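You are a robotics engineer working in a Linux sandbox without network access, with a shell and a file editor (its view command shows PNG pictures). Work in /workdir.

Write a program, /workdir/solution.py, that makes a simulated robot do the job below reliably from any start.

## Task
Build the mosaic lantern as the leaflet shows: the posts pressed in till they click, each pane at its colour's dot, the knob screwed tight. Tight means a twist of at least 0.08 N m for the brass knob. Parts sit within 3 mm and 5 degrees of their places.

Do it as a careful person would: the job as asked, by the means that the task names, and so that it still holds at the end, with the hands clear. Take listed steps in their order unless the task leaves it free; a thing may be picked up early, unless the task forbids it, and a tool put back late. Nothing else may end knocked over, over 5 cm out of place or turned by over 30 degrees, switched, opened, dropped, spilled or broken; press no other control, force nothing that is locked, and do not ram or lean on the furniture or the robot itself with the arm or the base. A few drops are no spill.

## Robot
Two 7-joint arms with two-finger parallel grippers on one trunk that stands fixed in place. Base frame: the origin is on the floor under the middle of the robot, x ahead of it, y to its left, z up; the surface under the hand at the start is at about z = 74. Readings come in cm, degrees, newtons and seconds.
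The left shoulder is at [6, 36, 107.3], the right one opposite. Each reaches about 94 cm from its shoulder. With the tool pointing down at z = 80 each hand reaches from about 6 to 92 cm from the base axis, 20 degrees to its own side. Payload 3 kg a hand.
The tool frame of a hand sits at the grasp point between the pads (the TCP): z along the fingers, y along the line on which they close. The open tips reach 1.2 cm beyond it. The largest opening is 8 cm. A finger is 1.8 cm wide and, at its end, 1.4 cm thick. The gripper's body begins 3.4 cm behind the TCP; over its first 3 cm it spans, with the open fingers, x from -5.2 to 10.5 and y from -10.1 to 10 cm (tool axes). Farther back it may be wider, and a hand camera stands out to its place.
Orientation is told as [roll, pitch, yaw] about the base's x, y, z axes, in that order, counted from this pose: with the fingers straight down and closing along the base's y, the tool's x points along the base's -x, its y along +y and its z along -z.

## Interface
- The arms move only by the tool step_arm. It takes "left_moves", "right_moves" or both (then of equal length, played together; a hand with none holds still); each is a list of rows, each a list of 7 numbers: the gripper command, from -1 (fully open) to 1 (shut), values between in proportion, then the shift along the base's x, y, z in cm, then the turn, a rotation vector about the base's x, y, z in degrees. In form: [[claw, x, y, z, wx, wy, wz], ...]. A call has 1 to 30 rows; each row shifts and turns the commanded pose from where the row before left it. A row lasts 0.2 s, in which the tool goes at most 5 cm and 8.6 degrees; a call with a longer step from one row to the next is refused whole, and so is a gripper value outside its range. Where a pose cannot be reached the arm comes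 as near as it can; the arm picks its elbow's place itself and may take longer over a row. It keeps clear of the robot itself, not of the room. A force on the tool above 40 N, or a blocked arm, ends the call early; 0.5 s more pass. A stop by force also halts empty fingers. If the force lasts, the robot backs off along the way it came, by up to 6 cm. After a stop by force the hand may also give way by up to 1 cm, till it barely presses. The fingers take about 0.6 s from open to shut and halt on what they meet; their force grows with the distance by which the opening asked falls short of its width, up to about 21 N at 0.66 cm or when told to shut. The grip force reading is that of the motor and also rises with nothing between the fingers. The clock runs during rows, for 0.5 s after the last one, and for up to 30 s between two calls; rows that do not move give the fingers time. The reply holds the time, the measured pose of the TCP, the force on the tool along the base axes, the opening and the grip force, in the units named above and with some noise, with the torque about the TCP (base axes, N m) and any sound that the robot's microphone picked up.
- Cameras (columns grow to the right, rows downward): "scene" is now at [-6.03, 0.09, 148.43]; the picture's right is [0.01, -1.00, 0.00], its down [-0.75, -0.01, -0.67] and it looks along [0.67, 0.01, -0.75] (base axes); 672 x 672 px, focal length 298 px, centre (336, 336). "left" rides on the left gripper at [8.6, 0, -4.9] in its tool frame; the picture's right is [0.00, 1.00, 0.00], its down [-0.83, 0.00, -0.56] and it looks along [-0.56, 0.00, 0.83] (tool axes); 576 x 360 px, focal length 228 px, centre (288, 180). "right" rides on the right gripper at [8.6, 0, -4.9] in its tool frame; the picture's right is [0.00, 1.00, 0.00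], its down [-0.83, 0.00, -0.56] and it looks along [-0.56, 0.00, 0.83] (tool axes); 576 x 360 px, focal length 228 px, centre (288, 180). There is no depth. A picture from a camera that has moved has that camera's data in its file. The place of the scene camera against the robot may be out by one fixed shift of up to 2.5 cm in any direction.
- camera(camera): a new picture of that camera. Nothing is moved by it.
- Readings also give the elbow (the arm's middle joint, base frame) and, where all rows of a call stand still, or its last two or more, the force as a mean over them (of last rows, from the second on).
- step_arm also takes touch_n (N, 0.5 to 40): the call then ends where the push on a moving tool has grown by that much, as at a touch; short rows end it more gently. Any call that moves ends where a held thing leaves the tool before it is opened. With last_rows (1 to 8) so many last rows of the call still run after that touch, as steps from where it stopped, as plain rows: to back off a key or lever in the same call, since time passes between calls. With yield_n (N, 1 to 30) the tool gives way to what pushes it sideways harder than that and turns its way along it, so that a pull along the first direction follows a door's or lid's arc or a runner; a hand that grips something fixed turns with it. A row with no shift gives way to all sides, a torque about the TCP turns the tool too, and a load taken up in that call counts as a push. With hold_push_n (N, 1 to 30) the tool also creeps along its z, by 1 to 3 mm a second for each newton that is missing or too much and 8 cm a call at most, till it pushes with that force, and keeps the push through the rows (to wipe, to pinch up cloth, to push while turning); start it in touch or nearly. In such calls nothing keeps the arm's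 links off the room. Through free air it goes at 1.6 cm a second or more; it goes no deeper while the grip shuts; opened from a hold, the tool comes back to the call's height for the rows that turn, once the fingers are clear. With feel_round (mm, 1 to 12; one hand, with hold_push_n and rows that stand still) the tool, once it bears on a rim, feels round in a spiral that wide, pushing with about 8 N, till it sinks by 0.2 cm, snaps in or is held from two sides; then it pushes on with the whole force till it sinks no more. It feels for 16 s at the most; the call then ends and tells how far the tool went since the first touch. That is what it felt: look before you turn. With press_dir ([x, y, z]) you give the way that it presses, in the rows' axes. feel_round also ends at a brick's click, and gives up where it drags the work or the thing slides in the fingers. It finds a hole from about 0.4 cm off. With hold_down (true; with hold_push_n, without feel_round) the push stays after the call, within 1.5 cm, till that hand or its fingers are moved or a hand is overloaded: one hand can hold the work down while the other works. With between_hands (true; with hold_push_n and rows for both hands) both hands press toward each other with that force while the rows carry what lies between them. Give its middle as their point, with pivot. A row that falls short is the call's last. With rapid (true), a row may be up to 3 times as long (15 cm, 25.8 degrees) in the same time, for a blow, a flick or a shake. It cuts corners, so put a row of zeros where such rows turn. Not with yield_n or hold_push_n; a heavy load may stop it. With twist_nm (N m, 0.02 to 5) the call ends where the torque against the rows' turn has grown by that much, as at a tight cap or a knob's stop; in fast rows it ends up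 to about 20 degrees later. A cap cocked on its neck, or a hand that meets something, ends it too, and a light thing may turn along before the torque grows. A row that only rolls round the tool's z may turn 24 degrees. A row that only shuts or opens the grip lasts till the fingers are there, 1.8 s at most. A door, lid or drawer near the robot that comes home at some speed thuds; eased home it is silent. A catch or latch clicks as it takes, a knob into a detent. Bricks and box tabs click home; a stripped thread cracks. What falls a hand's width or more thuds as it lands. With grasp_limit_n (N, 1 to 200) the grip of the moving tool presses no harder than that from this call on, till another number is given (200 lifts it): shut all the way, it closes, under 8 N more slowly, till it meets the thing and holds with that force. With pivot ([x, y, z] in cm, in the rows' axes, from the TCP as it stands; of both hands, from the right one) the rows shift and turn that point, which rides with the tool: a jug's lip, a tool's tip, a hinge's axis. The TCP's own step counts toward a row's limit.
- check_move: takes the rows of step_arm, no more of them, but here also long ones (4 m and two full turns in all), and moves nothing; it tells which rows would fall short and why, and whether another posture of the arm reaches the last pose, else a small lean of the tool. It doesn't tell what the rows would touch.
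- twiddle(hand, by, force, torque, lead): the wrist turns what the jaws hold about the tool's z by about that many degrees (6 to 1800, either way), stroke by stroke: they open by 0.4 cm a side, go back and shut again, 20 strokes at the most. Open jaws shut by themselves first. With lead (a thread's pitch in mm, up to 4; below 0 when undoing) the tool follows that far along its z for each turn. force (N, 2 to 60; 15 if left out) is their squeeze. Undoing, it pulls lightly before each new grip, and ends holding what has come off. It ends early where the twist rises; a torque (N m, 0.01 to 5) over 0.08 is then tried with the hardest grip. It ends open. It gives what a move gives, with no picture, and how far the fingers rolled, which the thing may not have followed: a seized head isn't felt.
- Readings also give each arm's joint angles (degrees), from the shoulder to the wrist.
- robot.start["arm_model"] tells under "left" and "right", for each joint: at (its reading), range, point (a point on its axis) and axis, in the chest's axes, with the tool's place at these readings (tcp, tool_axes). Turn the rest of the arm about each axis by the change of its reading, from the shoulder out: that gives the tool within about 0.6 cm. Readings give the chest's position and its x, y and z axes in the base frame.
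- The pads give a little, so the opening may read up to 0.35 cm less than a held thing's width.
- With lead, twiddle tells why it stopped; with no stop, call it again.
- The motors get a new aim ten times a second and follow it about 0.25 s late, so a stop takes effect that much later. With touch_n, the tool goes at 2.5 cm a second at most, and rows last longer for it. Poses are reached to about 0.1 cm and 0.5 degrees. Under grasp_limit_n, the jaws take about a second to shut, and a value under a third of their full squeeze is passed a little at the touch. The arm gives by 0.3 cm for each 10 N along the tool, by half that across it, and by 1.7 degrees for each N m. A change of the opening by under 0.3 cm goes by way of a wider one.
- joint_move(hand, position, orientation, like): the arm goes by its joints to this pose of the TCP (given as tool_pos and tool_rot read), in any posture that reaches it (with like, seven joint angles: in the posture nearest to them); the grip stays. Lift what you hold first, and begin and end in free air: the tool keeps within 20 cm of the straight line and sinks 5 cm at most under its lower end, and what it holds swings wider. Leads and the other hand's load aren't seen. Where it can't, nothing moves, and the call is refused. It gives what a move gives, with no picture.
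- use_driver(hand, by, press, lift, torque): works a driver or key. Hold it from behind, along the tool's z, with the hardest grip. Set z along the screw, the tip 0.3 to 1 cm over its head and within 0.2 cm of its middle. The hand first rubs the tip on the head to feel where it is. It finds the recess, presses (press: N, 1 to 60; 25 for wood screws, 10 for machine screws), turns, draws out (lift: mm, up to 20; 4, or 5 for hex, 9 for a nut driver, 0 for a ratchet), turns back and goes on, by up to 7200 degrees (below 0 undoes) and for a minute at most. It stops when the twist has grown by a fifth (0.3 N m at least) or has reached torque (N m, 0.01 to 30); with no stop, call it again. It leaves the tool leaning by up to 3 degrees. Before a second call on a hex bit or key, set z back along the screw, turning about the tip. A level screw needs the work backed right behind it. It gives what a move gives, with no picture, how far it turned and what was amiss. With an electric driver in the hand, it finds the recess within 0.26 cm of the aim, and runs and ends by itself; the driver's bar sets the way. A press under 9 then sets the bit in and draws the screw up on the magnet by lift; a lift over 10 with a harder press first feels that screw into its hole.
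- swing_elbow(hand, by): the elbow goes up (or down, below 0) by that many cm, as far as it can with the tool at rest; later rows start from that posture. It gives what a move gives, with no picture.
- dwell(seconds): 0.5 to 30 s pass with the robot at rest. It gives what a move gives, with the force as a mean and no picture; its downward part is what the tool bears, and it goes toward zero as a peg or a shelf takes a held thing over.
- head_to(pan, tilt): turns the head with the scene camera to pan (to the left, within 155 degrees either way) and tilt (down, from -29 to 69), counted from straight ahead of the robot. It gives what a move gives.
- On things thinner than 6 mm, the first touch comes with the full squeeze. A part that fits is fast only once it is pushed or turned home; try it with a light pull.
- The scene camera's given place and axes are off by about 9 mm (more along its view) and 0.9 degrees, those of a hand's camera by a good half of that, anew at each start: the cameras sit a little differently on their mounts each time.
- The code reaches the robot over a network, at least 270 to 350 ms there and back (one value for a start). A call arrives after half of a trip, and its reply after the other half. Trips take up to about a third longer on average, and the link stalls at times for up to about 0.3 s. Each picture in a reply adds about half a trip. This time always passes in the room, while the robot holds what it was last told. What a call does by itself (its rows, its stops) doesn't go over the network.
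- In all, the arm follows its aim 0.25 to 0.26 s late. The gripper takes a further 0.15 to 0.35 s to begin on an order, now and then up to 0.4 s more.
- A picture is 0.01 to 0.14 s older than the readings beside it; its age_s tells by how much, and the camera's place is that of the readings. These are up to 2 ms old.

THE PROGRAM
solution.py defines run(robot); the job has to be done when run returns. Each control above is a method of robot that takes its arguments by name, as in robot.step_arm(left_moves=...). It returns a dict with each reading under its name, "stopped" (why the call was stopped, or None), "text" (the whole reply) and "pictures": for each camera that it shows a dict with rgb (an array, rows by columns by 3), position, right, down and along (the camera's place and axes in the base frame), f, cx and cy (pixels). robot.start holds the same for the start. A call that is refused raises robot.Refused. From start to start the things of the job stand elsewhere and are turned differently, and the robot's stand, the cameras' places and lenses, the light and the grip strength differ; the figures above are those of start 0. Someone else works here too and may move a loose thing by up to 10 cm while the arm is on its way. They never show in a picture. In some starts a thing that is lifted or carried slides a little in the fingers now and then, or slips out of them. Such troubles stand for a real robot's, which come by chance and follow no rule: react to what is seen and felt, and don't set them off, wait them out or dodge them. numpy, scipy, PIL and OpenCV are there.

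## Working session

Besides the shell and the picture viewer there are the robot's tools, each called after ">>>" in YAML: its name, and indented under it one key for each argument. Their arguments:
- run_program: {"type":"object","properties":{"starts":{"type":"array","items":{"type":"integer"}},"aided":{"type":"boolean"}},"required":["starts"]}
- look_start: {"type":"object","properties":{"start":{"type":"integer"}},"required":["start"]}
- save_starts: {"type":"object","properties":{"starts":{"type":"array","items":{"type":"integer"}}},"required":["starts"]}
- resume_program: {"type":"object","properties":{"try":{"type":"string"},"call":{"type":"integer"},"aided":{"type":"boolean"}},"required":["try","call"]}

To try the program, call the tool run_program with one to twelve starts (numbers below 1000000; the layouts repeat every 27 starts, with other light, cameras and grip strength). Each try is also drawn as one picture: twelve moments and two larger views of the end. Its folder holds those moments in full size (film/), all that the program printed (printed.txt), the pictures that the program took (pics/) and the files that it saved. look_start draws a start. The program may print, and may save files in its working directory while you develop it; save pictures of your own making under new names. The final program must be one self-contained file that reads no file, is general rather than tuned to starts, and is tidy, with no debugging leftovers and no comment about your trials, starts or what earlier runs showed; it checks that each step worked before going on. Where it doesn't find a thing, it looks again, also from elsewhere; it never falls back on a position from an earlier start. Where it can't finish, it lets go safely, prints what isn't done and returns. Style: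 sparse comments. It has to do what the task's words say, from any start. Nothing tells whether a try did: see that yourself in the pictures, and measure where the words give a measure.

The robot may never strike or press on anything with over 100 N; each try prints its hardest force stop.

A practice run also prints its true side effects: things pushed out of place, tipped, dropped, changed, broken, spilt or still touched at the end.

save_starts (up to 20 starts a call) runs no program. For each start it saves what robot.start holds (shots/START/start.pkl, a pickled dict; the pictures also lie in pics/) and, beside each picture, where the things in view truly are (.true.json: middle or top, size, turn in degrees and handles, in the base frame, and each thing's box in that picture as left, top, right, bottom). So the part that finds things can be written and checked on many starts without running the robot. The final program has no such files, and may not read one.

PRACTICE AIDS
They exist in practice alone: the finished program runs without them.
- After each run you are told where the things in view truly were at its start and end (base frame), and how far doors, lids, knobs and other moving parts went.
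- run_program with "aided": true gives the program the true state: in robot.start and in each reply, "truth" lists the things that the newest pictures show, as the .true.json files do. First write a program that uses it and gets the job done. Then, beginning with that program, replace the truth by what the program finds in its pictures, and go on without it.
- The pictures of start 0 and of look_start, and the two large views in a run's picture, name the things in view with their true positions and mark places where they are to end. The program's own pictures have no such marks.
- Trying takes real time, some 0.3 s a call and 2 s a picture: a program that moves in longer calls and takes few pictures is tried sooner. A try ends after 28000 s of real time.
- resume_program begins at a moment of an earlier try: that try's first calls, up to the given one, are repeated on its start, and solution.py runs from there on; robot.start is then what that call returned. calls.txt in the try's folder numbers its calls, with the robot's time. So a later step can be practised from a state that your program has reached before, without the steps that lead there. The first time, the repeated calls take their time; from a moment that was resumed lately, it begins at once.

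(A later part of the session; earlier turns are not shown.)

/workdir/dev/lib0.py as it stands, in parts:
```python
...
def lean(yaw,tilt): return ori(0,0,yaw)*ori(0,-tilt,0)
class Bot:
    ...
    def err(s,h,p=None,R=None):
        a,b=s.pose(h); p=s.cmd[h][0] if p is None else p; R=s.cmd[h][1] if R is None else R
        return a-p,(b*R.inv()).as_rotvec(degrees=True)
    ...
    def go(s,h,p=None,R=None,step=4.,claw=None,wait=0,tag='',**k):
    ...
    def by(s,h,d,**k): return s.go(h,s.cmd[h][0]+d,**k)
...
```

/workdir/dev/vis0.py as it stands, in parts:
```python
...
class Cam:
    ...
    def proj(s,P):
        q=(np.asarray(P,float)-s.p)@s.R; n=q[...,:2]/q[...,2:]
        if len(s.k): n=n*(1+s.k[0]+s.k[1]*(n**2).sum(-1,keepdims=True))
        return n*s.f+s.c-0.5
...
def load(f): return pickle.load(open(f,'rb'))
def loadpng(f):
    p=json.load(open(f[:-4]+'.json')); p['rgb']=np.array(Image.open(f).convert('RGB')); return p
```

View /workdir/pics/a.png

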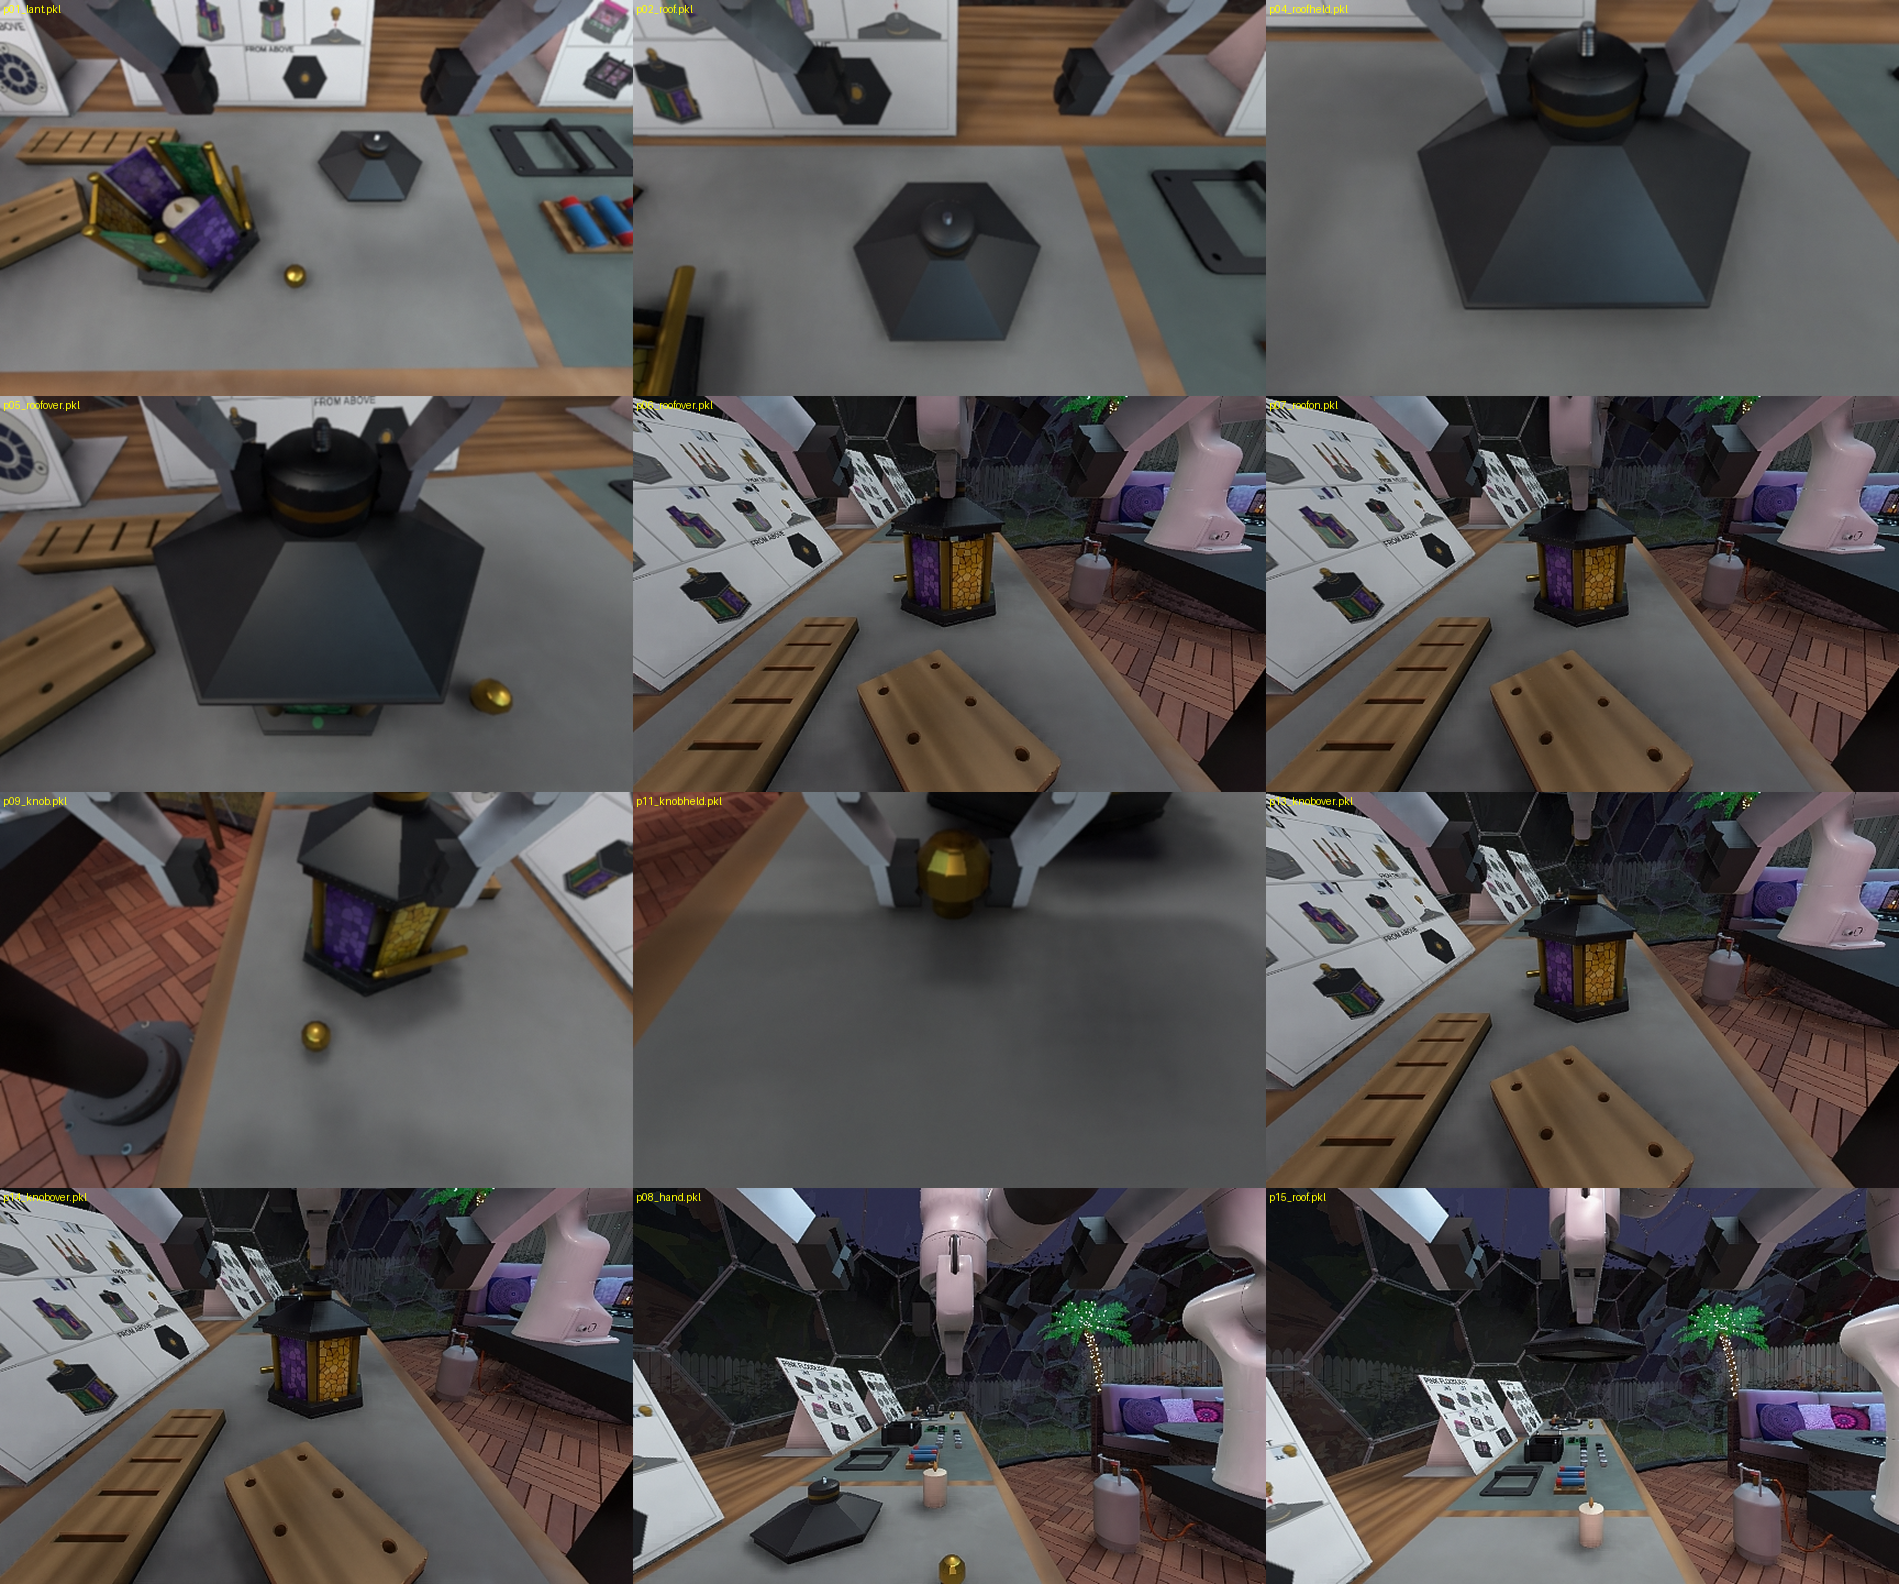

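```bash
cd /workdir; cat > dev/handview.py <<'E'
import sys; sys.path.insert(0,'dev')
from vis0 import *
from PIL import ImageDraw
def ori(r,p,y): return Rot.from_euler('xyz',[r,p,y],degrees=True)
ims=[]
for f in sorted(glob.glob('runs/005_start0/p*_hand.pkl')):
    d=load(f); c=Cam(d['pic']); o='right' if d['hand']=='left' else 'left'
    p=np.array(d['read'][o+'_tool_pos']); R=ori(*d['read'][o+'_tool_rot']).as_matrix()@np.diag([-1,1,-1])
    print(f,d['hand'],p,d['read'][o+'_tool_rot'],c.p.round(1), ((c.p-p)@R).round(1))
    v=(c.p-p)@R
    g=np.arange(-14,14,0.04); h=np.arange(-24,4,0.04); U,V=np.meshgrid(g,h)
    if abs(v[1])>abs(v[0]): Q=np.stack([U,0*U,V],-1)
    else: Q=np.stack([0*U+(8.6 if v[0]>0 else 0),U,V],-1)
    uv=c.proj(p+Q@R.T).astype(np.float32); im=cv2.remap(c.rgb,uv[...,0],uv[...,1],cv2.INTER_CUBIC)
    im=Image.fromarray((np.clip(im/200.,0,1)**0.5*255).astype(np.uint8)); D=ImageDraw.Draw(im)
    for a in range(-14,14,2):
        for b in range(-24,4,2):
            x,y=(a+14)/0.04,(b+24)/0.04; D.ellipse([x-1,y-1,x+1,y+1],fill=(255,0,0) if a and b else (0,255,0))
    ims.append(im)
W=Image.new('RGB',(1400,1400))
for i,im in enumerate(ims): W.paste(im,((i%2)*700,(i//2)*700))
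W.save('pics/a.png')
E
python dev/handview.py
```

```text
runs/005_start0/p08_hand.pkl left [ 62.   -25.14  95.08] [-0.2, -0.3, 0.1] [62.1  8.6 92.5] [-0.1 33.8  2.5]
runs/005_start0/p09_hand.pkl left [ 62.03 -25.16  95.06] [-0.2, -0.2, 45.4] [62.1  8.7 92.5] [-24.1  23.7   2.6]
runs/005_start0/p10_hand.pkl left [ 62.04 -25.01  94.96] [-0.2, -0.1, 90.2] [62.1  8.7 92.5] [-33.7  -0.1   2.5]
runs/005_start0/p11_hand.pkl left [ 62.12 -24.98  94.86] [-0.1, -0.2, 0.0] [62.1  8.7 92.5] [ 0.1 33.7  2.3]
```

View /workdir/pics/a.png

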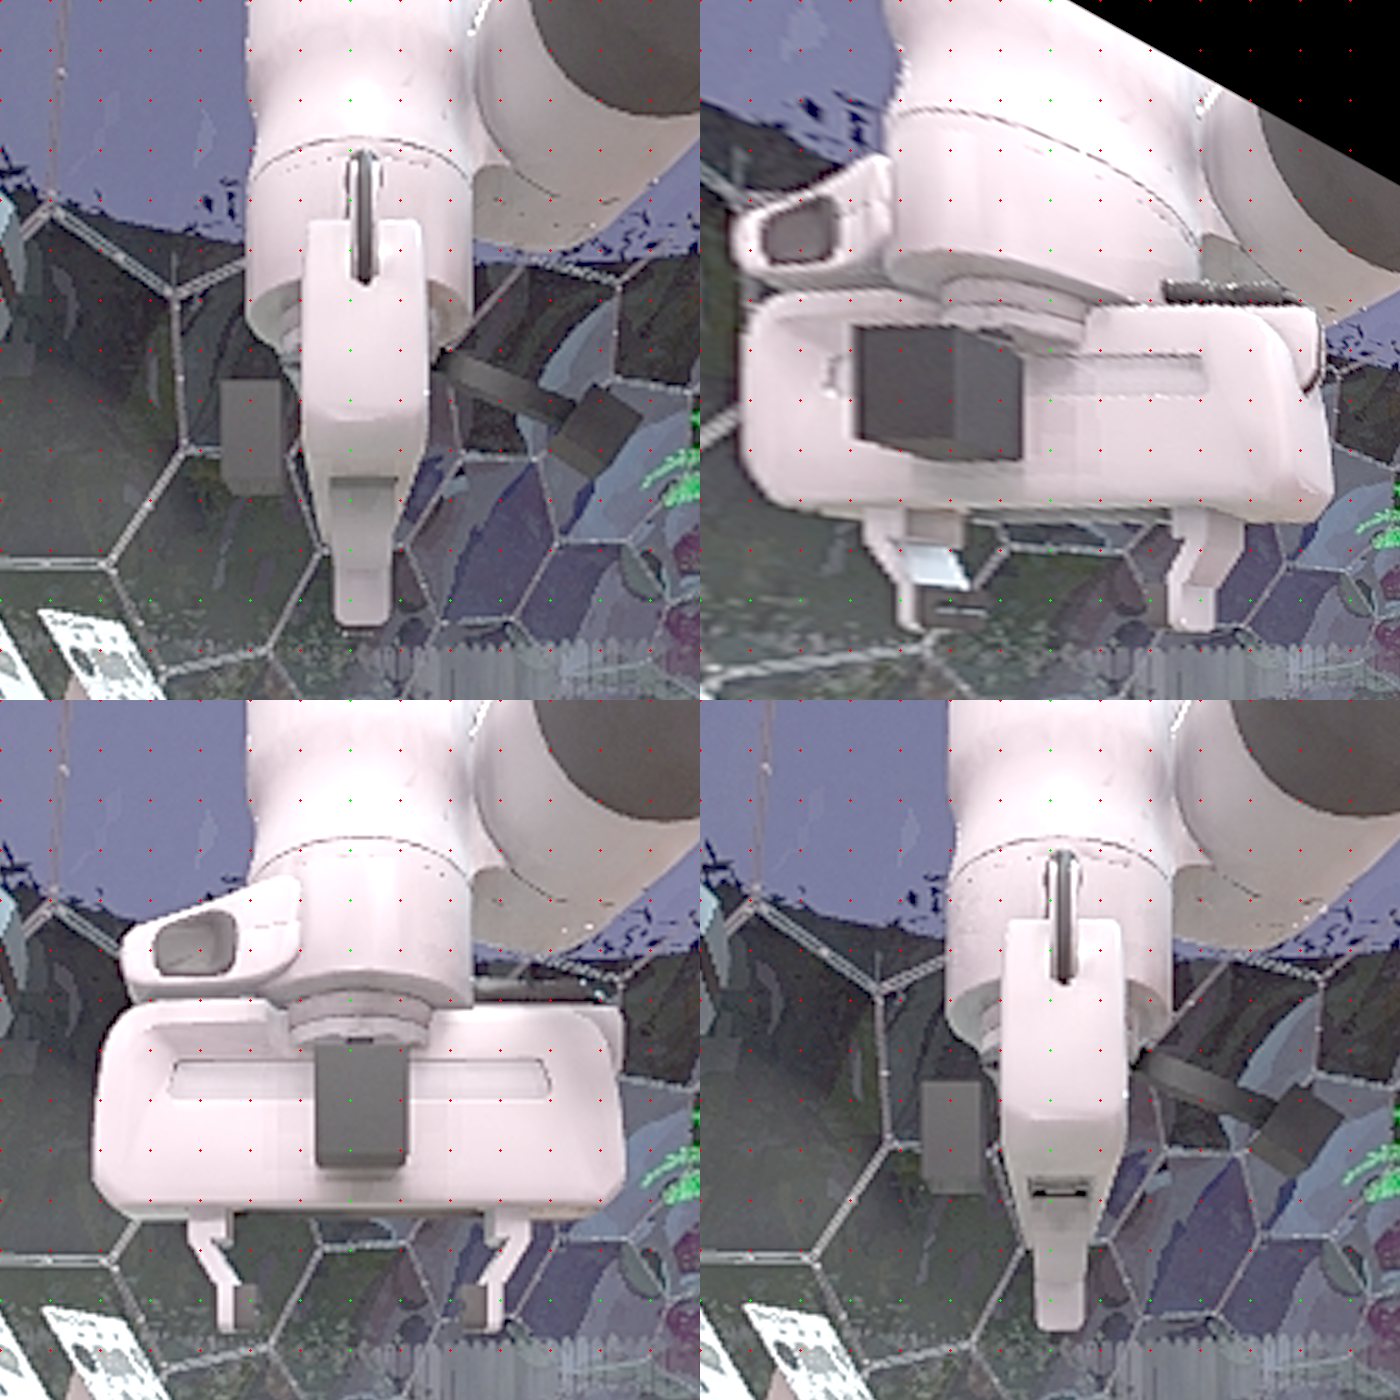

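```bash
cd /workdir; cat shots/0/pics/000_left.true.json | head -c 1500; echo; python - <<'E'
import pickle
d=pickle.load(open('shots/0/start.pkl','rb'))
print(d.keys()); print(d['text']); print(d['arm_model']['left'])
d=pickle.load(open('runs/007_start0/p14_paneheld.pkl','rb'))
for t in d['truth']: print(t)
print(d['read'])
E
```

```text
{"time_s": 0.0, "things": [{"name": "lantern base", "centre": [74.0, -8.1, 74.9], "size": [15.6, 13.5, 1.8], "yaw": -100.0, "tilt": 0, "foot_top_z": [74.0, 75.8], "box": [17, 131, 127, 212]}, {"name": "pillar candle", "centre": [64.9, -31.8, 77.3], "size": [3.8, 3.8, 6.6], "yaw": 14.0, "tilt": 0, "foot_top_z": [74.0, 80.6]}, {"name": "lantern roof", "centre": [79.4, -25.4, 77.2], "size": [15.8, 13.7, 6.5], "yaw": -90.0, "tilt": 0, "foot_top_z": [74.0, 80.5], "box": [0, 173, 41, 230]}, {"name": "yellow mosaic pane", "centre": [82.9, 21.3, 79.4], "size": [4.4, 0.4, 10.0], "yaw": 0.0, "tilt": 2, "foot_top_z": [74.4, 84.4], "box": [250, 209, 263, 269]}, {"name": "green mosaic pane", "centre": [82.9, 24.9, 79.4], "size": [4.4, 0.4, 10.0], "yaw": 0.0, "tilt": 2, "foot_top_z": [74.4, 84.4], "box": [275, 209, 282, 269]}, {"name": "purple mosaic pane", "centre": [82.9, 17.7, 79.4], "size": [4.4, 0.4, 10.0], "yaw": 0.0, "tilt": 2, "foot_top_z": [74.4, 84.4], "box": [225, 210, 243, 269]}, {"name": "yellow mosaic pane", "centre": [82.9, 10.5, 79.4], "size": [4.4, 0.4, 10.0], "yaw": 0.0, "tilt": 2, "foot_top_z": [74.4, 84.4], "box": [175, 210, 205, 269]}, {"name": "green mosaic pane", "centre": [82.9, 6.9, 79.4], "size": [4.4, 0.4, 10.0], "yaw": 0.0, "tilt": 2, "foot_top_z": [74.4, 84.4], "box": [150, 210, 185, 267]}, {"name": "purple mosaic pane", "centre": [82.9, 14.1, 79.4], "size": [4.4, 0.4, 10.0], "yaw": 0.0, "tilt": 2, "foot_top_z": [74.4, 84.4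], "box": [200, 210, 224, 269]}, {"nam
dict_keys(['stopped', 'text', 't', 'left_tool_pos', 'left_tool_rot', 'left_wrist_force', 'left_torque', 'left_width', 'left_grasp_force', 'left_joint angles', 'left_elbow', 'right_tool_pos', 'right_tool_rot', 'right_wrist_force', 'right_torque', 'right_width', 'right_grasp_force', 'right_joint angles', 'right_elbow', 'chest position', 'chest axes', 'head pan, tilt', 'pictures', 'arm_model'])
t: 0.0
left_tool_pos: [62.49, 26.09, 101.43]
left_tool_rot: [0.0, 0.0, 0.0]
left_wrist_force: [0.2, -0.5, 0.1]
left_torque: [-0.02, -0.01, -0.02]
left_width: 8.0
left_grasp_force: 0.0
left_joint angles: [5.4, 7.7, 4.7, 117.4, -0.8, 54.8, 10.5]
left_elbow: [18.39, 34.35, 137.37]
right_tool_pos: [58.06, -25.21, 107.3]
right_tool_rot: [0.0, 0.0, 0.0]
right_wrist_force: [0.5, -0.8, 0.0]
right_torque: [0.0, -0.03, 0.03]
right_width: 7.99
right_grasp_force: 0.1
right_joint angles: [6.9, -2.7, 4.8, 121.5, 0.3, 61.3, 11.5]
right_elbow: [12.58, -34.12, 139.4]
chest position: [-0.02, 0.01, 107.28]
chest axes: [[1.0, 0.0, 0.0], [0.0, 1.0, 0.0], [0.0, 0.0, 1.0]]
head pan, tilt: [0.5, 48.3]
{'at': [5.42, 7.74, 4.65, 117.44, -0.76, 54.84, 10.47], 'range': [[-164.0, 164.0], [-99.0, 99.0], [-164.0, 164.0], [6.0, 174.0], [-164.0, 164.0], [-33.0, 179.0], [-209.0, 119.0]], 'point': [[6.0, 36.0, 0.0], [6.0, 36.0, 0.0], [10.24, 35.6, 31.31], [18.29, 34.16, 30.2], [53.85, 27.7, 14.83], [53.85, 27.7, 14.83], [62.5, 26.1, 4.13]], 'axis': [[0.0, 0.0, -1.0], [0.0945, 0.9955, 0.0], [-0.1342, 0.0127, -0.9909], [0.1742, 0.9847, -0.0109], [-0.8039, 0.1486, 0.5759], [0.1818, 0.9833, -0.0001], [0.0, 0.0001, 1.0]], 'slides': [False, False, False, False, False, False, False], 'tcp': [62.5, 26.1, -5.87], 'tool_axes': [[-1.0, 0.0, 0.0], [0.0, 1.0, -0.0001], [0.0, -0.0001, -1.0]]}
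{'name': 'lantern base', 'centre': [68.1, -2.7, 74.9], 'size': [15.6, 13.5, 1.8], 'yaw': -97.0, 'tilt': 0, 'foot_top_z': [74.0, 75.8]}
{'name': 'pillar candle', 'centre': [68.1, -2.7, 77.9], 'size': [3.8, 3.8, 6.6], 'yaw': 13.0, 'tilt': 0, 'foot_top_z': [74.6, 81.2]}
{'name': 'lantern roof', 'centre': [79.4, -25.4, 77.2], 'size': [15.8, 13.7, 6.5], 'yaw': -90.0, 'tilt': 0, 'foot_top_z': [74.0, 80.5]}
{'name': 'yellow mosaic pane', 'centre': [79.9, 21.2, 93.6], 'size': [4.4, 0.4, 10.0], 'yaw': 0.0, 'tilt': 0, 'foot_top_z': [88.6, 98.6]}
{'name': 'green mosaic pane', 'centre': [83.0, 25.3, 79.4], 'size': [4.4, 0.4, 10.0], 'yaw': 0.0, 'tilt': 4, 'foot_top_z': [74.4, 84.4]}
{'name': 'purple mosaic pane', 'centre': [83.0, 17.6, 79.4], 'size': [4.4, 0.4, 10.0], 'yaw': 0.0, 'tilt': 2, 'foot_top_z': [74.4, 84.4]}
{'name': 'yellow mosaic pane', 'centre': [83.0, 10.3, 79.4], 'size': [4.4, 0.4, 10.0], 'yaw': 0.0, 'tilt': 3, 'foot_top_z': [74.4, 84.4]}
{'name': 'green mosaic pane', 'centre': [83.0, 6.7, 79.4], 'size': [4.4, 0.4, 10.0], 'yaw': 0.0, 'tilt': 3, 'foot_top_z': [74.4, 84.4]}
{'name': 'purple mosaic pane', 'centre': [83.0, 14.0, 79.4], 'size': [4.4, 0.4, 10.0], 'yaw': 0.0, 'tilt': 2, 'foot_top_z': [74.4, 84.4]}
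{'name': 'brass knob', 'centre': [62.4, -15.0, 75.3], 'size': [2.5, 2.5, 2.7], 'yaw': 48.0, 'tilt': 0, 'foot_top_z': [74.0, 76.7]}
{'name': 'brass post', 'centre': [63.3, 0.9, 79.9], 'size': [1.1, 1.1, 10.3], 'yaw': -56.0, 'tilt': 0, 'foot_top_z': [74.7, 85.0]}
{'name': 'brass post', 'centre': [62.6, -5.0, 79.9], 'size': [1.1, 1.1, 10.3], 'yaw': -55.0, 'tilt': 0, 'foot_top_z': [74.7, 85.0]}
{'name': 'brass post', 'centre': [68.8, 3.3, 79.9], 'size': [1.1, 1.1, 10.3], 'yaw': -55.0, 'tilt': 0, 'foot_top_z': [74.7, 85.0]}
{'name': 'brass post', 'centre': [73.6, -0.3, 79.9], 'size': [1.1, 1.1, 10.3], 'yaw': -55.0, 'tilt': 0, 'foot_top_z': [74.7, 85.0]}
{'name': 'brass post', 'centre': [72.4, -7.6, 76.3], 'size': [1.1, 1.1, 10.3], 'yaw': -76.0, 'tilt': 90, 'foot_top_z': [75.7, 77.0]}
{'name': 'brass post', 'centre': [72.9, -6.3, 79.9], 'size': [1.1, 1.1, 10.3], 'yaw': -55.0, 'tilt': 0, 'foot_top_z': [74.7, 85.0]}
{'stopped': None, 'text': "t: 283.4\nleft_tool_pos: [79.78, 21.21, 97.88]\nleft_tool_rot: [0.0, -15.1, 0.0]\nleft_wrist_force: [-1.0, -0.5, 0.3]\nleft_torque: [0.02, -0.04, 0.0]\nleft_width: 0.36\nleft_grasp_force: 21.3\nleft_joint angles: [10.0, 34.0, 2.2, 87.9, -6.2, 43.5, 15.6]\nleft_elbow: [29.98, 31.51, 128.89]\nright_tool_pos: [64.14, -20.5, 92.4]\nright_tool_rot: [-1.5, -36.1, 90.6]\nright_wrist_force: [-0.7, 0.2, 0.2]\nright_torque: [0.01, -0.03, 0.03]\nright_width: 7.99\nright_grasp_force: 0.0\nright_joint angles: [-7.3, 20.4, 16.1, 118.3, 44.9, 45.1, -116.0]\nright_elbow: [24.52, -36.17, 133.95]\nleft joints allow a turn about the tool's z of: [250.0, -130.0]\nchest position: [-0.03, 0.01, 107.28]\nchest axes: [[1.0, 0.0, 0.0001], [0.0, 1.0, 0.0], [-0.0001, 0.0, 1.0]]\nhead pan, tilt: [0.5, 48.3]\nstops so far: 1, the hardest at 40 N", 't': 283.4, 'left_tool_pos':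 [79.78, 21.21, 97.88], 'left_tool_rot': [0.0, -15.1, 0.0], 'left_wrist_force': [-1.0, -0.5, 0.3], 'left_torque': [0.02, -0.04, 0.0], 'left_width': 0.36, 'left_grasp_force': 21.3, 'left_joint angles': [10.0, 34.0, 2.2, 87.9, -6.2, 43.5, 15.6], 'left_elbow': [29.98, 31.51, 128.89], 'right_tool_pos': [64.14, -20.5, 92.4], 'right_tool_rot': [-1.5, -36.1, 90.6], 'right_wrist_force': [-0.7, 0.2, 0.2], 'right_torque': [0.01, -0.03, 0.03], 'right_width': 7.99, 'right_grasp_force': 0.0, 'right_joint angles': [-7.3, 20.4, 16.1, 118.3, 44.9, 45.1, -116.0], 'right_elbow': [24.52, -36.17, 133.95], "left joints allow a turn about the tool's z of": [250.0, -130.0], 'chest position': [-0.03, 0.01, 107.28], 'chest axes': [[1.0, 0.0, 0.0001], [0.0, 1.0, 0.0], [-0.0001, 0.0, 1.0]], 'head pan, tilt': [0.5, 48.3], 'stops so far': '1, the hardest at 40 N'}
```

```bash
cd /workdir; cat > dev/colstat.py <<'E'
import sys; sys.path.insert(0,'dev')
from vis0 import *
from PIL import ImageDraw
S={}
def add(k,c,P,g):
    uv=c.proj(np.array(P)).round().astype(int); ok=(uv[:,0]>2)&(uv[:,0]<573)&(uv[:,1]>2)&(uv[:,1]<255)
    if ok.any(): S.setdefault(k,[]).append(cv2.GaussianBlur(c.rgb.astype(np.float32),(0,0),0.7)[uv[ok,1],uv[ok,0]]/g)
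for s in range(40):
  for h in('left','right'):
    c=Cam(loadpng(f'shots/{s}/pics/000_{h}.png')); T=json.load(open(f'shots/{s}/pics/000_{h}.true.json'))['things']
    X,Y=np.meshgrid(np.arange(54,87,1.),np.arange(-25,25,1.)); uv=c.proj(np.stack([X,Y,0*X+74],-1)).reshape(-1,2).round().astype(int)
    ok=(uv[:,0]>2)&(uv[:,0]<573)&(uv[:,1]>2)&(uv[:,1]<255)
    if ok.sum()<300: continue
    px=c.rgb[uv[ok,1],uv[ok,0]].astype(float); sat=(px.max(1)-px.min(1))/px.max(1).clip(1); m=(sat<0.2)&(px.mean(1)>60)
    g=np.median(px[m],0); print(s,h,g,end=' | ')
    add('mat',c,np.stack([X,Y,0*X+74],-1).reshape(-1,3)[ok][m][::20],g)
    for t in T:
        p=np.array(t['centre']); n=t['name']
        if 'post' in n: add('post',c,[p+[0,0,z] for z in np.arange(-3,4,.5)],g)
        if 'knob' in n: add('knob',c,[p+[a,b,0.2] for a in(-.6,0,.6) for b in (-.6,0,.6)],g)
        if 'candle' in n: add('candletop',c,[p+[a,b,1.7] for a in(-1,1) for b in (-1,1)],g); add('candleside',c,[p+[a,b,-2] for a in(-1,-.5) for b in (-1,0,1)],g)
        if 'pane' in n and abs(p[1]-c.p[1])>8: add(n,c,[p+[a,0,z] for a in(-1.5,0,1.5) for z in (3,3.5,4)],g)
        if 'base' in n: add('base',c,[p+[a,b,0.8] for a in(-3,0,3) for b in (-3,0,3)],g)
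        if 'roof' in n: add('roof',c,[p+[a,b,-1] for a in(-4,-2,2,4) for b in (-4,-2,2,4)],g)
    P=[t['centre'] for t in T if 'post' in t['name']]
    if len(P)==6: add('wood',c,[np.r_[np.mean(P,0)[:2]+[a,b],75.8] for a in(-2,-1,0,1,2) for b in (-2,-1,0,1,2)],g)
    add('table',c,[[51.5,y,74] for y in range(-30,30,3)],g)
print()
W=Image.new('RGB',(1500,750),(255,255,255)); D=ImageDraw.Draw(W)
cols=dict(mat='gray',post='red',knob='magenta',candletop='cyan',candleside='blue',base='black',roof='navy',wood='brown',table='orange'); cols.update({'green mosaic pane':'green','yellow mosaic pane':'gold','purple mosaic pane':'purple'})
for k,v in S.items():
    v=np.concatenate(v); L=np.log(v+0.08); a=L[:,0]-L[:,1]; b=L[:,1]-L[:,2]; l=v.mean(1)
    print(k,len(v),'r-g',np.percentile(a,[5,25,50,75,95]).round(2),'g-b',np.percentile(b,[5,25,50,75,95]).round(2),'lum',np.percentile(l,[5,25,50,75,95]).round(2))
    for i in np.random.permutation(len(v))[:700]:
        x,y=375+a[i]*250,450-b[i]*250; D.ellipse([x-1,y-1,x+1,y+1],fill=cols[k])
        x,y=780+l[i]*300,450-b[i]*250; D.ellipse([x-1,y-1,x+1,y+1],fill=cols[k])
for t in np.arange(-1.5,2,.5): D.line([0,450-t*250,1500,450-t*250],fill=(200,200,200)); D.line([375+t*250,0,375+t*250,750],fill=(200,200,200))
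W.save('pics/a.png')
E
python dev/colstat.py
```

```text
0 left [ 97.  99. 100.] | 0 right [105. 105. 105.] | 1 left [ 98. 102.  98.] | 1 right [107. 111. 114.] | 2 left [91. 90. 86.] | 2 right [103. 105. 103.] | 3 right [108. 106. 107.] | 4 left [125. 124. 121.] | 4 right [112. 114. 113.] | 5 left [105. 103.  99.] | 5 right [135. 138. 136.] | 6 left [104. 105. 106.] | 6 right [124. 123. 117.] | 7 left [111. 115. 113.] | 7 right [114. 113. 109.] | 8 left [132. 131. 130.] | 8 right [110. 112. 111.] | 9 left [113. 112. 109.] | 9 right [119. 119. 115.] | 10 left [106. 107. 105.] | 10 right [100. 107. 109.] | 11 left [105. 105. 101.] | 11 right [105. 105. 103.] | 12 left [91. 91. 91.] | 12 right [103. 101. 100.] | 13 left [122. 122. 120.] | 13 right [111. 113. 112.] | 14 left [115. 115. 115.] | 14 right [119.  118.  115.5] | 15 right [118. 115. 110.] | 16 left [110.5 111.  108. ] | 16 right [118. 124. 126.] | 17 left [107. 111. 110.] | 17 right [122. 125. 123.] | 18 left [115. 120. 121.] | 18 right [118.  124.  122.5] | 19 left [110. 113. 109.] | 19 right [115. 118. 115.] | 20 left [103. 106. 104.] | 20 right [107.  108.5 108. ] | 21 left [111. 110. 110.] | 21 right [104. 107. 105.] | 22 left [118. 114. 110.] | 22 right [109. 110. 106.] | 23 right [112. 119. 120.] | 24 left [126. 130. 128.] | 24 right [113. 117. 119.] | 25 left [103. 107. 106.] | 25 right [120. 125. 124.] | 26 left [107.  111.  109.5] | 26 right [108. 115. 115.] | 27 left [ 96. 102. 104.] | 27 right [103. 102.  99.] | 28 left [ 99. 102. 102.] | 28 right [119. 116. 112.] | 29 left [101.  98.  94.] | 29 right [120. 120. 118.] | 30 left [117. 120. 120.] | 30 right [111. 113. 114.] | 31 left [119. 112. 101.] | 31 right [115. 116. 116.] | 32 left [108. 110. 108.] | 32 right [120. 119. 115.] | 33 right [123. 122.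 123.] | 34 left [115. 113. 111.] | 34 right [109. 108. 106.] | 35 left [135. 135. 131.] | 35 right [118. 120. 120.] | 36 left [110. 112. 111.] | 36 right [124. 124. 120.] | 37 left [119. 119. 117.] | 37 right [118. 122. 123.] | 38 left [104. 106. 108.] | 38 right [108. 109. 108.] | 39 left [108. 109. 107.] | 39 right [102. 104. 103.] | 
mat 3841 r-g [-0.02 -0.01 -0.    0.01  0.02] g-b [-0.01 -0.    0.    0.01  0.02] lum [0.73 0.93 1.   1.04 1.1 ]
base 653 r-g [-0.04 -0.02 -0.01 -0.    0.02] g-b [-0.09 -0.08 -0.07 -0.06 -0.03] lum [0.21 0.34 0.36 0.37 0.4 ]
roof 901 r-g [-0.08 -0.03 -0.01  0.01  0.04] g-b [-0.09 -0.07 -0.05 -0.03  0.01] lum [0.29 0.35 0.44 0.55 0.8 ]
purple mosaic pane 338 r-g [0.09 0.25 0.32 0.39 0.5 ] g-b [-1.08 -0.79 -0.66 -0.5  -0.04] lum [0.29 0.34 0.39 0.49 0.74]
yellow mosaic pane 317 r-g [-0.03  0.05  0.12  0.24  0.38] g-b [0.01 0.55 0.72 0.86 1.13] lum [0.38 0.46 0.51 0.62 0.92]
green mosaic pane 296 r-g [-0.79 -0.66 -0.53 -0.31  0.04] g-b [0.08 0.29 0.37 0.44 0.61] lum [0.27 0.35 0.4  0.52 0.87]
post 5008 r-g [0.1  0.27 0.32 0.37 0.43] g-b [0.11 0.53 0.87 1.02 1.19] lum [0.39 0.43 0.47 0.56 0.86]
wood 1720 r-g [0.23 0.24 0.25 0.29 0.4 ] g-b [0.33 0.35 0.37 0.63 1.09] lum [0.43 0.54 0.75 0.84 0.92]
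candletop 244 r-g [0.   0.02 0.05 0.07 0.13] g-b [0.02 0.07 0.08 0.09 0.13] lum [0.96 1.44 1.6  1.66 1.74]
candleside 387 r-g [-0.04 -0.01  0.03  0.15  0.22] g-b [0.05 0.06 0.07 0.08 0.09] lum [0.85 0.94 1.02 1.12 1.68]
knob 464 r-g [0.02 0.11 0.17 0.23 0.27] g-b [0.07 0.54 0.78 0.91 1.08] lum [0.4  0.48 0.64 0.91 1.48]
table 980 r-g [0.24 0.26 0.28 0.31 0.42] g-b [0.15 0.22 0.26 0.3  0.34] lum [0.39 0.52 0.71 0.83 0.92]
```

View /workdir/pics/a.png

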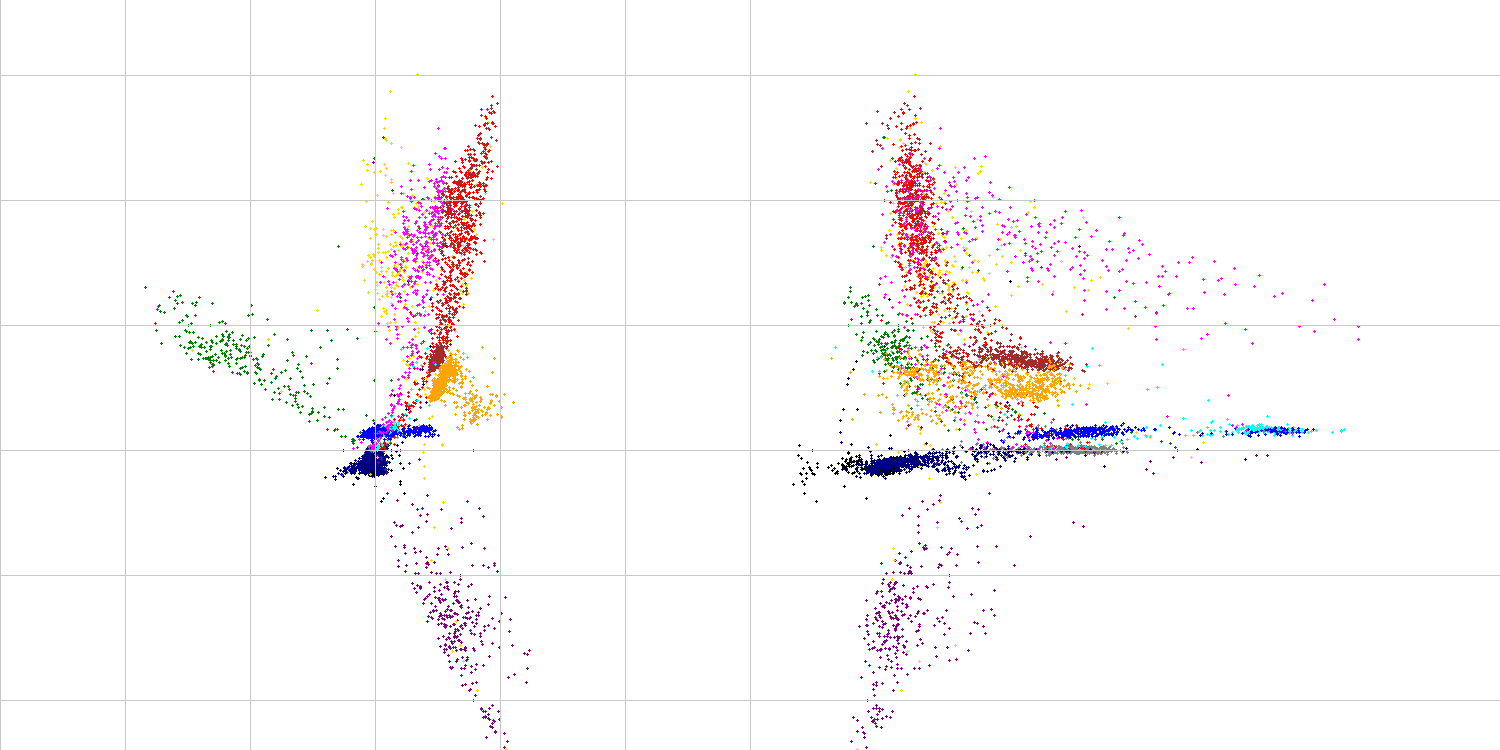

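```bash
cd /workdir; cat dev/lib0.py > solution.py; cat >> solution.py <<'E'

def run(robot):
    b=Bot(robot); b.rep=lambda *a:None
    b.go('right',[50,-40,105],ori(0,0,0))
    rng=np.random.default_rng(0); h='left'
    def rows(R): b.last=robot.step_arm(left_moves=[[-1.]+list(map(float,r)) for r in R])
    def tip(p,R):
        e,w=b.err(h,p,R); return e+np.cross(np.radians(w),[0,0,-9.])
    p=np.array([68.,0,98]); R=lean(0,0); b.go(h,p,R)
    for ax in range(3):
        out=[]
        for d in [0.05]*8+[-0.05]*12:
            v=np.zeros(3); v[ax]=d; b.by(h,v); out.append(b.err(h)[0])
        print('loop',ax); print(np.array(out).T.round(2))
    res={k:[] for k in 'ABC'}
    for i in range(8):
        p=np.array([rng.uniform(62,74),rng.uniform(-6,6),96]); R=lean(rng.uniform(-90,60),rng.uniform(0,15))
        up=np.array([0,0,1.]); rad=p-[6,36,0]; rad[2]=0; rad/=np.linalg.norm(rad); tan=np.cross(up,rad)
        # A
        b.go(h,p+6*up,R); b.go(h,p,R); o=[]
        for k in range(3):
            e=tip(p,R); o.append(np.hypot(*e[:2])); b.by(h,-e)
        o.append(np.hypot(*tip(p,R)[:2])); b.by(h,-0.4*up); o.append(np.hypot(*tip(p,R)[:2])); res['A'].append(o)
        # B
        b.go(h,p+6*up,R); b.go(h,p,R); o=[np.hypot(*tip(p,R)[:2])]
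        d=np.r_[0.35*tan+0.25*rad+0.3*up,0.3*rad+0.3*tan+0.4*up]; seq=[np.zeros(6)]
        for k in range(14): seq+=[d*(-1)**k*(1-k/14)]*2
        seq.append(np.zeros(6)); rows(np.diff(seq,axis=0)); e=tip(p,R); o.append(np.hypot(*e[:2])); o+=list(e[:2])
        b.by(h,-0.4*up); o.append(np.hypot(*tip(p,R)[:2])); res['B'].append(o)
        # C
        b.go(h,p+6*up+1.0*tan,R); o=[]; off=np.zeros(3)
        for a,c in((2.4,0.5),(1.2,0.25),(0.5,0.1),(0,0),(-0.4,0)):
            q=p+a*up+c*tan; b.go(h,q-off,R); e=tip(q,R); off+=e; o.append(np.hypot(*e[:2]))
        res['C'].append(o)
    for k in res: print(k); print(np.round(res[k],2))
E
```

```text
(no output)
```

>>> run_program:
  starts: [0]
  aided: true

```text
start 0: the program ran to its end; ended at 276 s after 190 calls; force stops 0; side effects: none; picture: runs/013_start0/film.png
truly, at the start (base frame, cm): lantern base middle [74.0, -8.1, 74.9], turned -100.0 degrees; pillar candle middle [64.9, -31.8, 77.3], turned 14.0 degrees; lantern roof middle [79.4, -25.4, 77.2], turned -90.0 degrees; yellow mosaic pane middle [82.9, 21.3, 79.4], turned 0.0 degrees; green mosaic pane middle [82.9, 24.9, 79.4], turned 0.0 degrees; purple mosaic pane middle [82.9, 17.7, 79.4], turned 0.0 degrees; yellow mosaic pane middle [82.9, 10.5, 79.4], turned 0.0 degrees; green mosaic pane middle [82.9, 6.9, 79.4], turned 0.0 degrees; purple mosaic pane middle [82.9, 14.1, 79.4], turned 0.0 degrees; brass knob middle [62.4, -15.0, 75.3], turned 48.0 degrees; brass post middle [63.8, 21.9, 79.8], turned -54.0 degrees; brass post middle [66.7, 17.9, 79.8], turned -54.0 degrees; brass post middle [69.6, 13.8, 79.8], turned -54.0 degrees; brass post middle [67.8, 24.8, 79.8], turned -54.0 degrees; brass post middle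 [70.7, 20.8, 79.8], turned -54.0 degrees; brass post middle [73.7, 16.7, 79.8], turned -54.0 degrees
truly, at the end (base frame, cm): lantern base middle [74.0, -8.1, 74.9], turned -100.0 degrees; pillar candle middle [64.9, -31.8, 77.3], turned 14.0 degrees; lantern roof middle [79.4, -25.4, 77.2], turned -90.0 degrees; yellow mosaic pane middle [82.9, 21.3, 79.4], turned 0.0 degrees; green mosaic pane middle [82.9, 24.9, 79.4], turned 0.0 degrees; purple mosaic pane middle [82.9, 17.7, 79.4], turned 0.0 degrees; yellow mosaic pane middle [82.9, 10.5, 79.4], turned 0.0 degrees; green mosaic pane middle [82.9, 6.9, 79.4], turned 0.0 degrees; purple mosaic pane middle [82.9, 14.1, 79.4], turned 0.0 degrees; brass knob middle [62.4, -15.0, 75.3], turned 48.0 degrees; brass post middle [63.8, 21.9, 79.8], turned -54.0 degrees; brass post middle [66.7, 17.9, 79.8], turned -54.0 degrees; brass post middle [69.6, 13.8, 79.8], turned -54.0 degrees; brass post middle [67.8, 24.8, 79.8], turned -54.0 degrees; brass post middle [70.7, 20.8, 79.8], turned -54.0 degrees; brass post middle [73.7, 16.7, 79.8], turned -54.0 degrees
loop 0
[[-0.09 -0.09 -0.04  0.01 -0.03  0.01  0.03 -0.01  0.02 -0.03  0.04  0.09
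   0.03  0.08  0.02  0.07  0.02 -0.01  0.05 -0.04]
 [-0.04  0.05 -0.05 -0.04  0.05  0.06  0.01  0.01 -0.1  -0.09 -0.1  -0.1
  -0.11 -0.1  -0.1  -0.09 -0.12  0.01  0.01  0.01]
 [ 0.16  0.04  0.03  0.03  0.06  0.    0.04  0.07  0.07 -0.06  0.05  0.04
   0.07  0.05  0.1   0.07  0.07  0.1   0.09 -0.04]]
loop 1
[[-0.04 -0.   -0.   -0.   -0.03 -0.03 -0.05 -0.05 -0.05 -0.05 -0.05 -0.05
  -0.02 -0.01 -0.02 -0.03 -0.03  0.05  0.07  0.07]
 [ 0.08  0.1   0.05  0.    0.06  0.01 -0.06 -0.11 -0.06  0.01  0.06  0.11
   0.05  0.1   0.04 -0.02 -0.05 -0.11 -0.05 -0.1 ]
 [-0.02  0.1   0.1   0.1   0.09  0.09 -0.01  0.    0.    0.09  0.09  0.09
   0.07  0.06 -0.02 -0.02 -0.01 -0.03  0.09  0.09]]
loop 2
[[ 0.07 -0.03 -0.04 -0.01 -0.02 -0.02  0.08  0.07  0.07  0.08 -0.03 -0.02
  -0.03 -0.02 -0.03 -0.02 -0.05  0.09  0.06  0.07]
 [-0.09 -0.1  -0.09  0.    0.    0.   -0.02 -0.01 -0.01 -0.11 -0.1  -0.09
  -0.11 -0.11  0.01  0.    0.01  0.02  0.   -0.01]
 [ 0.05  0.09  0.02 -0.02  0.05  0.02  0.06  0.    0.05 -0.02  0.05  0.
  -0.06 -0.01 -0.07  0.   -0.05  0.01 -0.07 -0.02]]
A
[[0.16 0.05 0.14 0.07 0.05]
 [0.01 0.05 0.08 0.02 0.03]
 [0.16 0.07 0.13 0.07 0.1 ]
 [0.13 0.08 0.11 0.03 0.04]
 [0.22 0.01 0.07 0.07 0.09]
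 [0.15 0.12 0.15 0.07 0.05]
 [0.08 0.06 0.06 0.03 0.04]
 [0.46 0.05 0.09 0.07 0.07]]
B
[[ 0.32  0.05  0.01 -0.05  0.03]
 [ 0.08  0.06 -0.03  0.06  0.04]
 [ 0.2   0.15  0.1  -0.1   0.12]
 [ 0.34  0.13  0.01 -0.13  0.16]
 [ 0.2   0.01  0.01 -0.    0.02]
 [ 0.16  0.19  0.14 -0.12  0.18]
 [ 0.33  0.2   0.16 -0.12  0.24]
 [ 0.39  0.29  0.13 -0.26  0.26]]
C
[[0.25 0.07 0.08 0.09 0.13]
 [0.08 0.1  0.06 0.07 0.02]
 [0.22 0.14 0.11 0.17 0.04]
 [0.15 0.04 0.1  0.13 0.11]
 [0.48 0.25 0.17 0.05 0.11]
 [0.05 0.03 0.02 0.05 0.14]
 [0.04 0.24 0.17 0.08 0.08]
 [0.34 0.13 0.09 0.16 0.06]]
```

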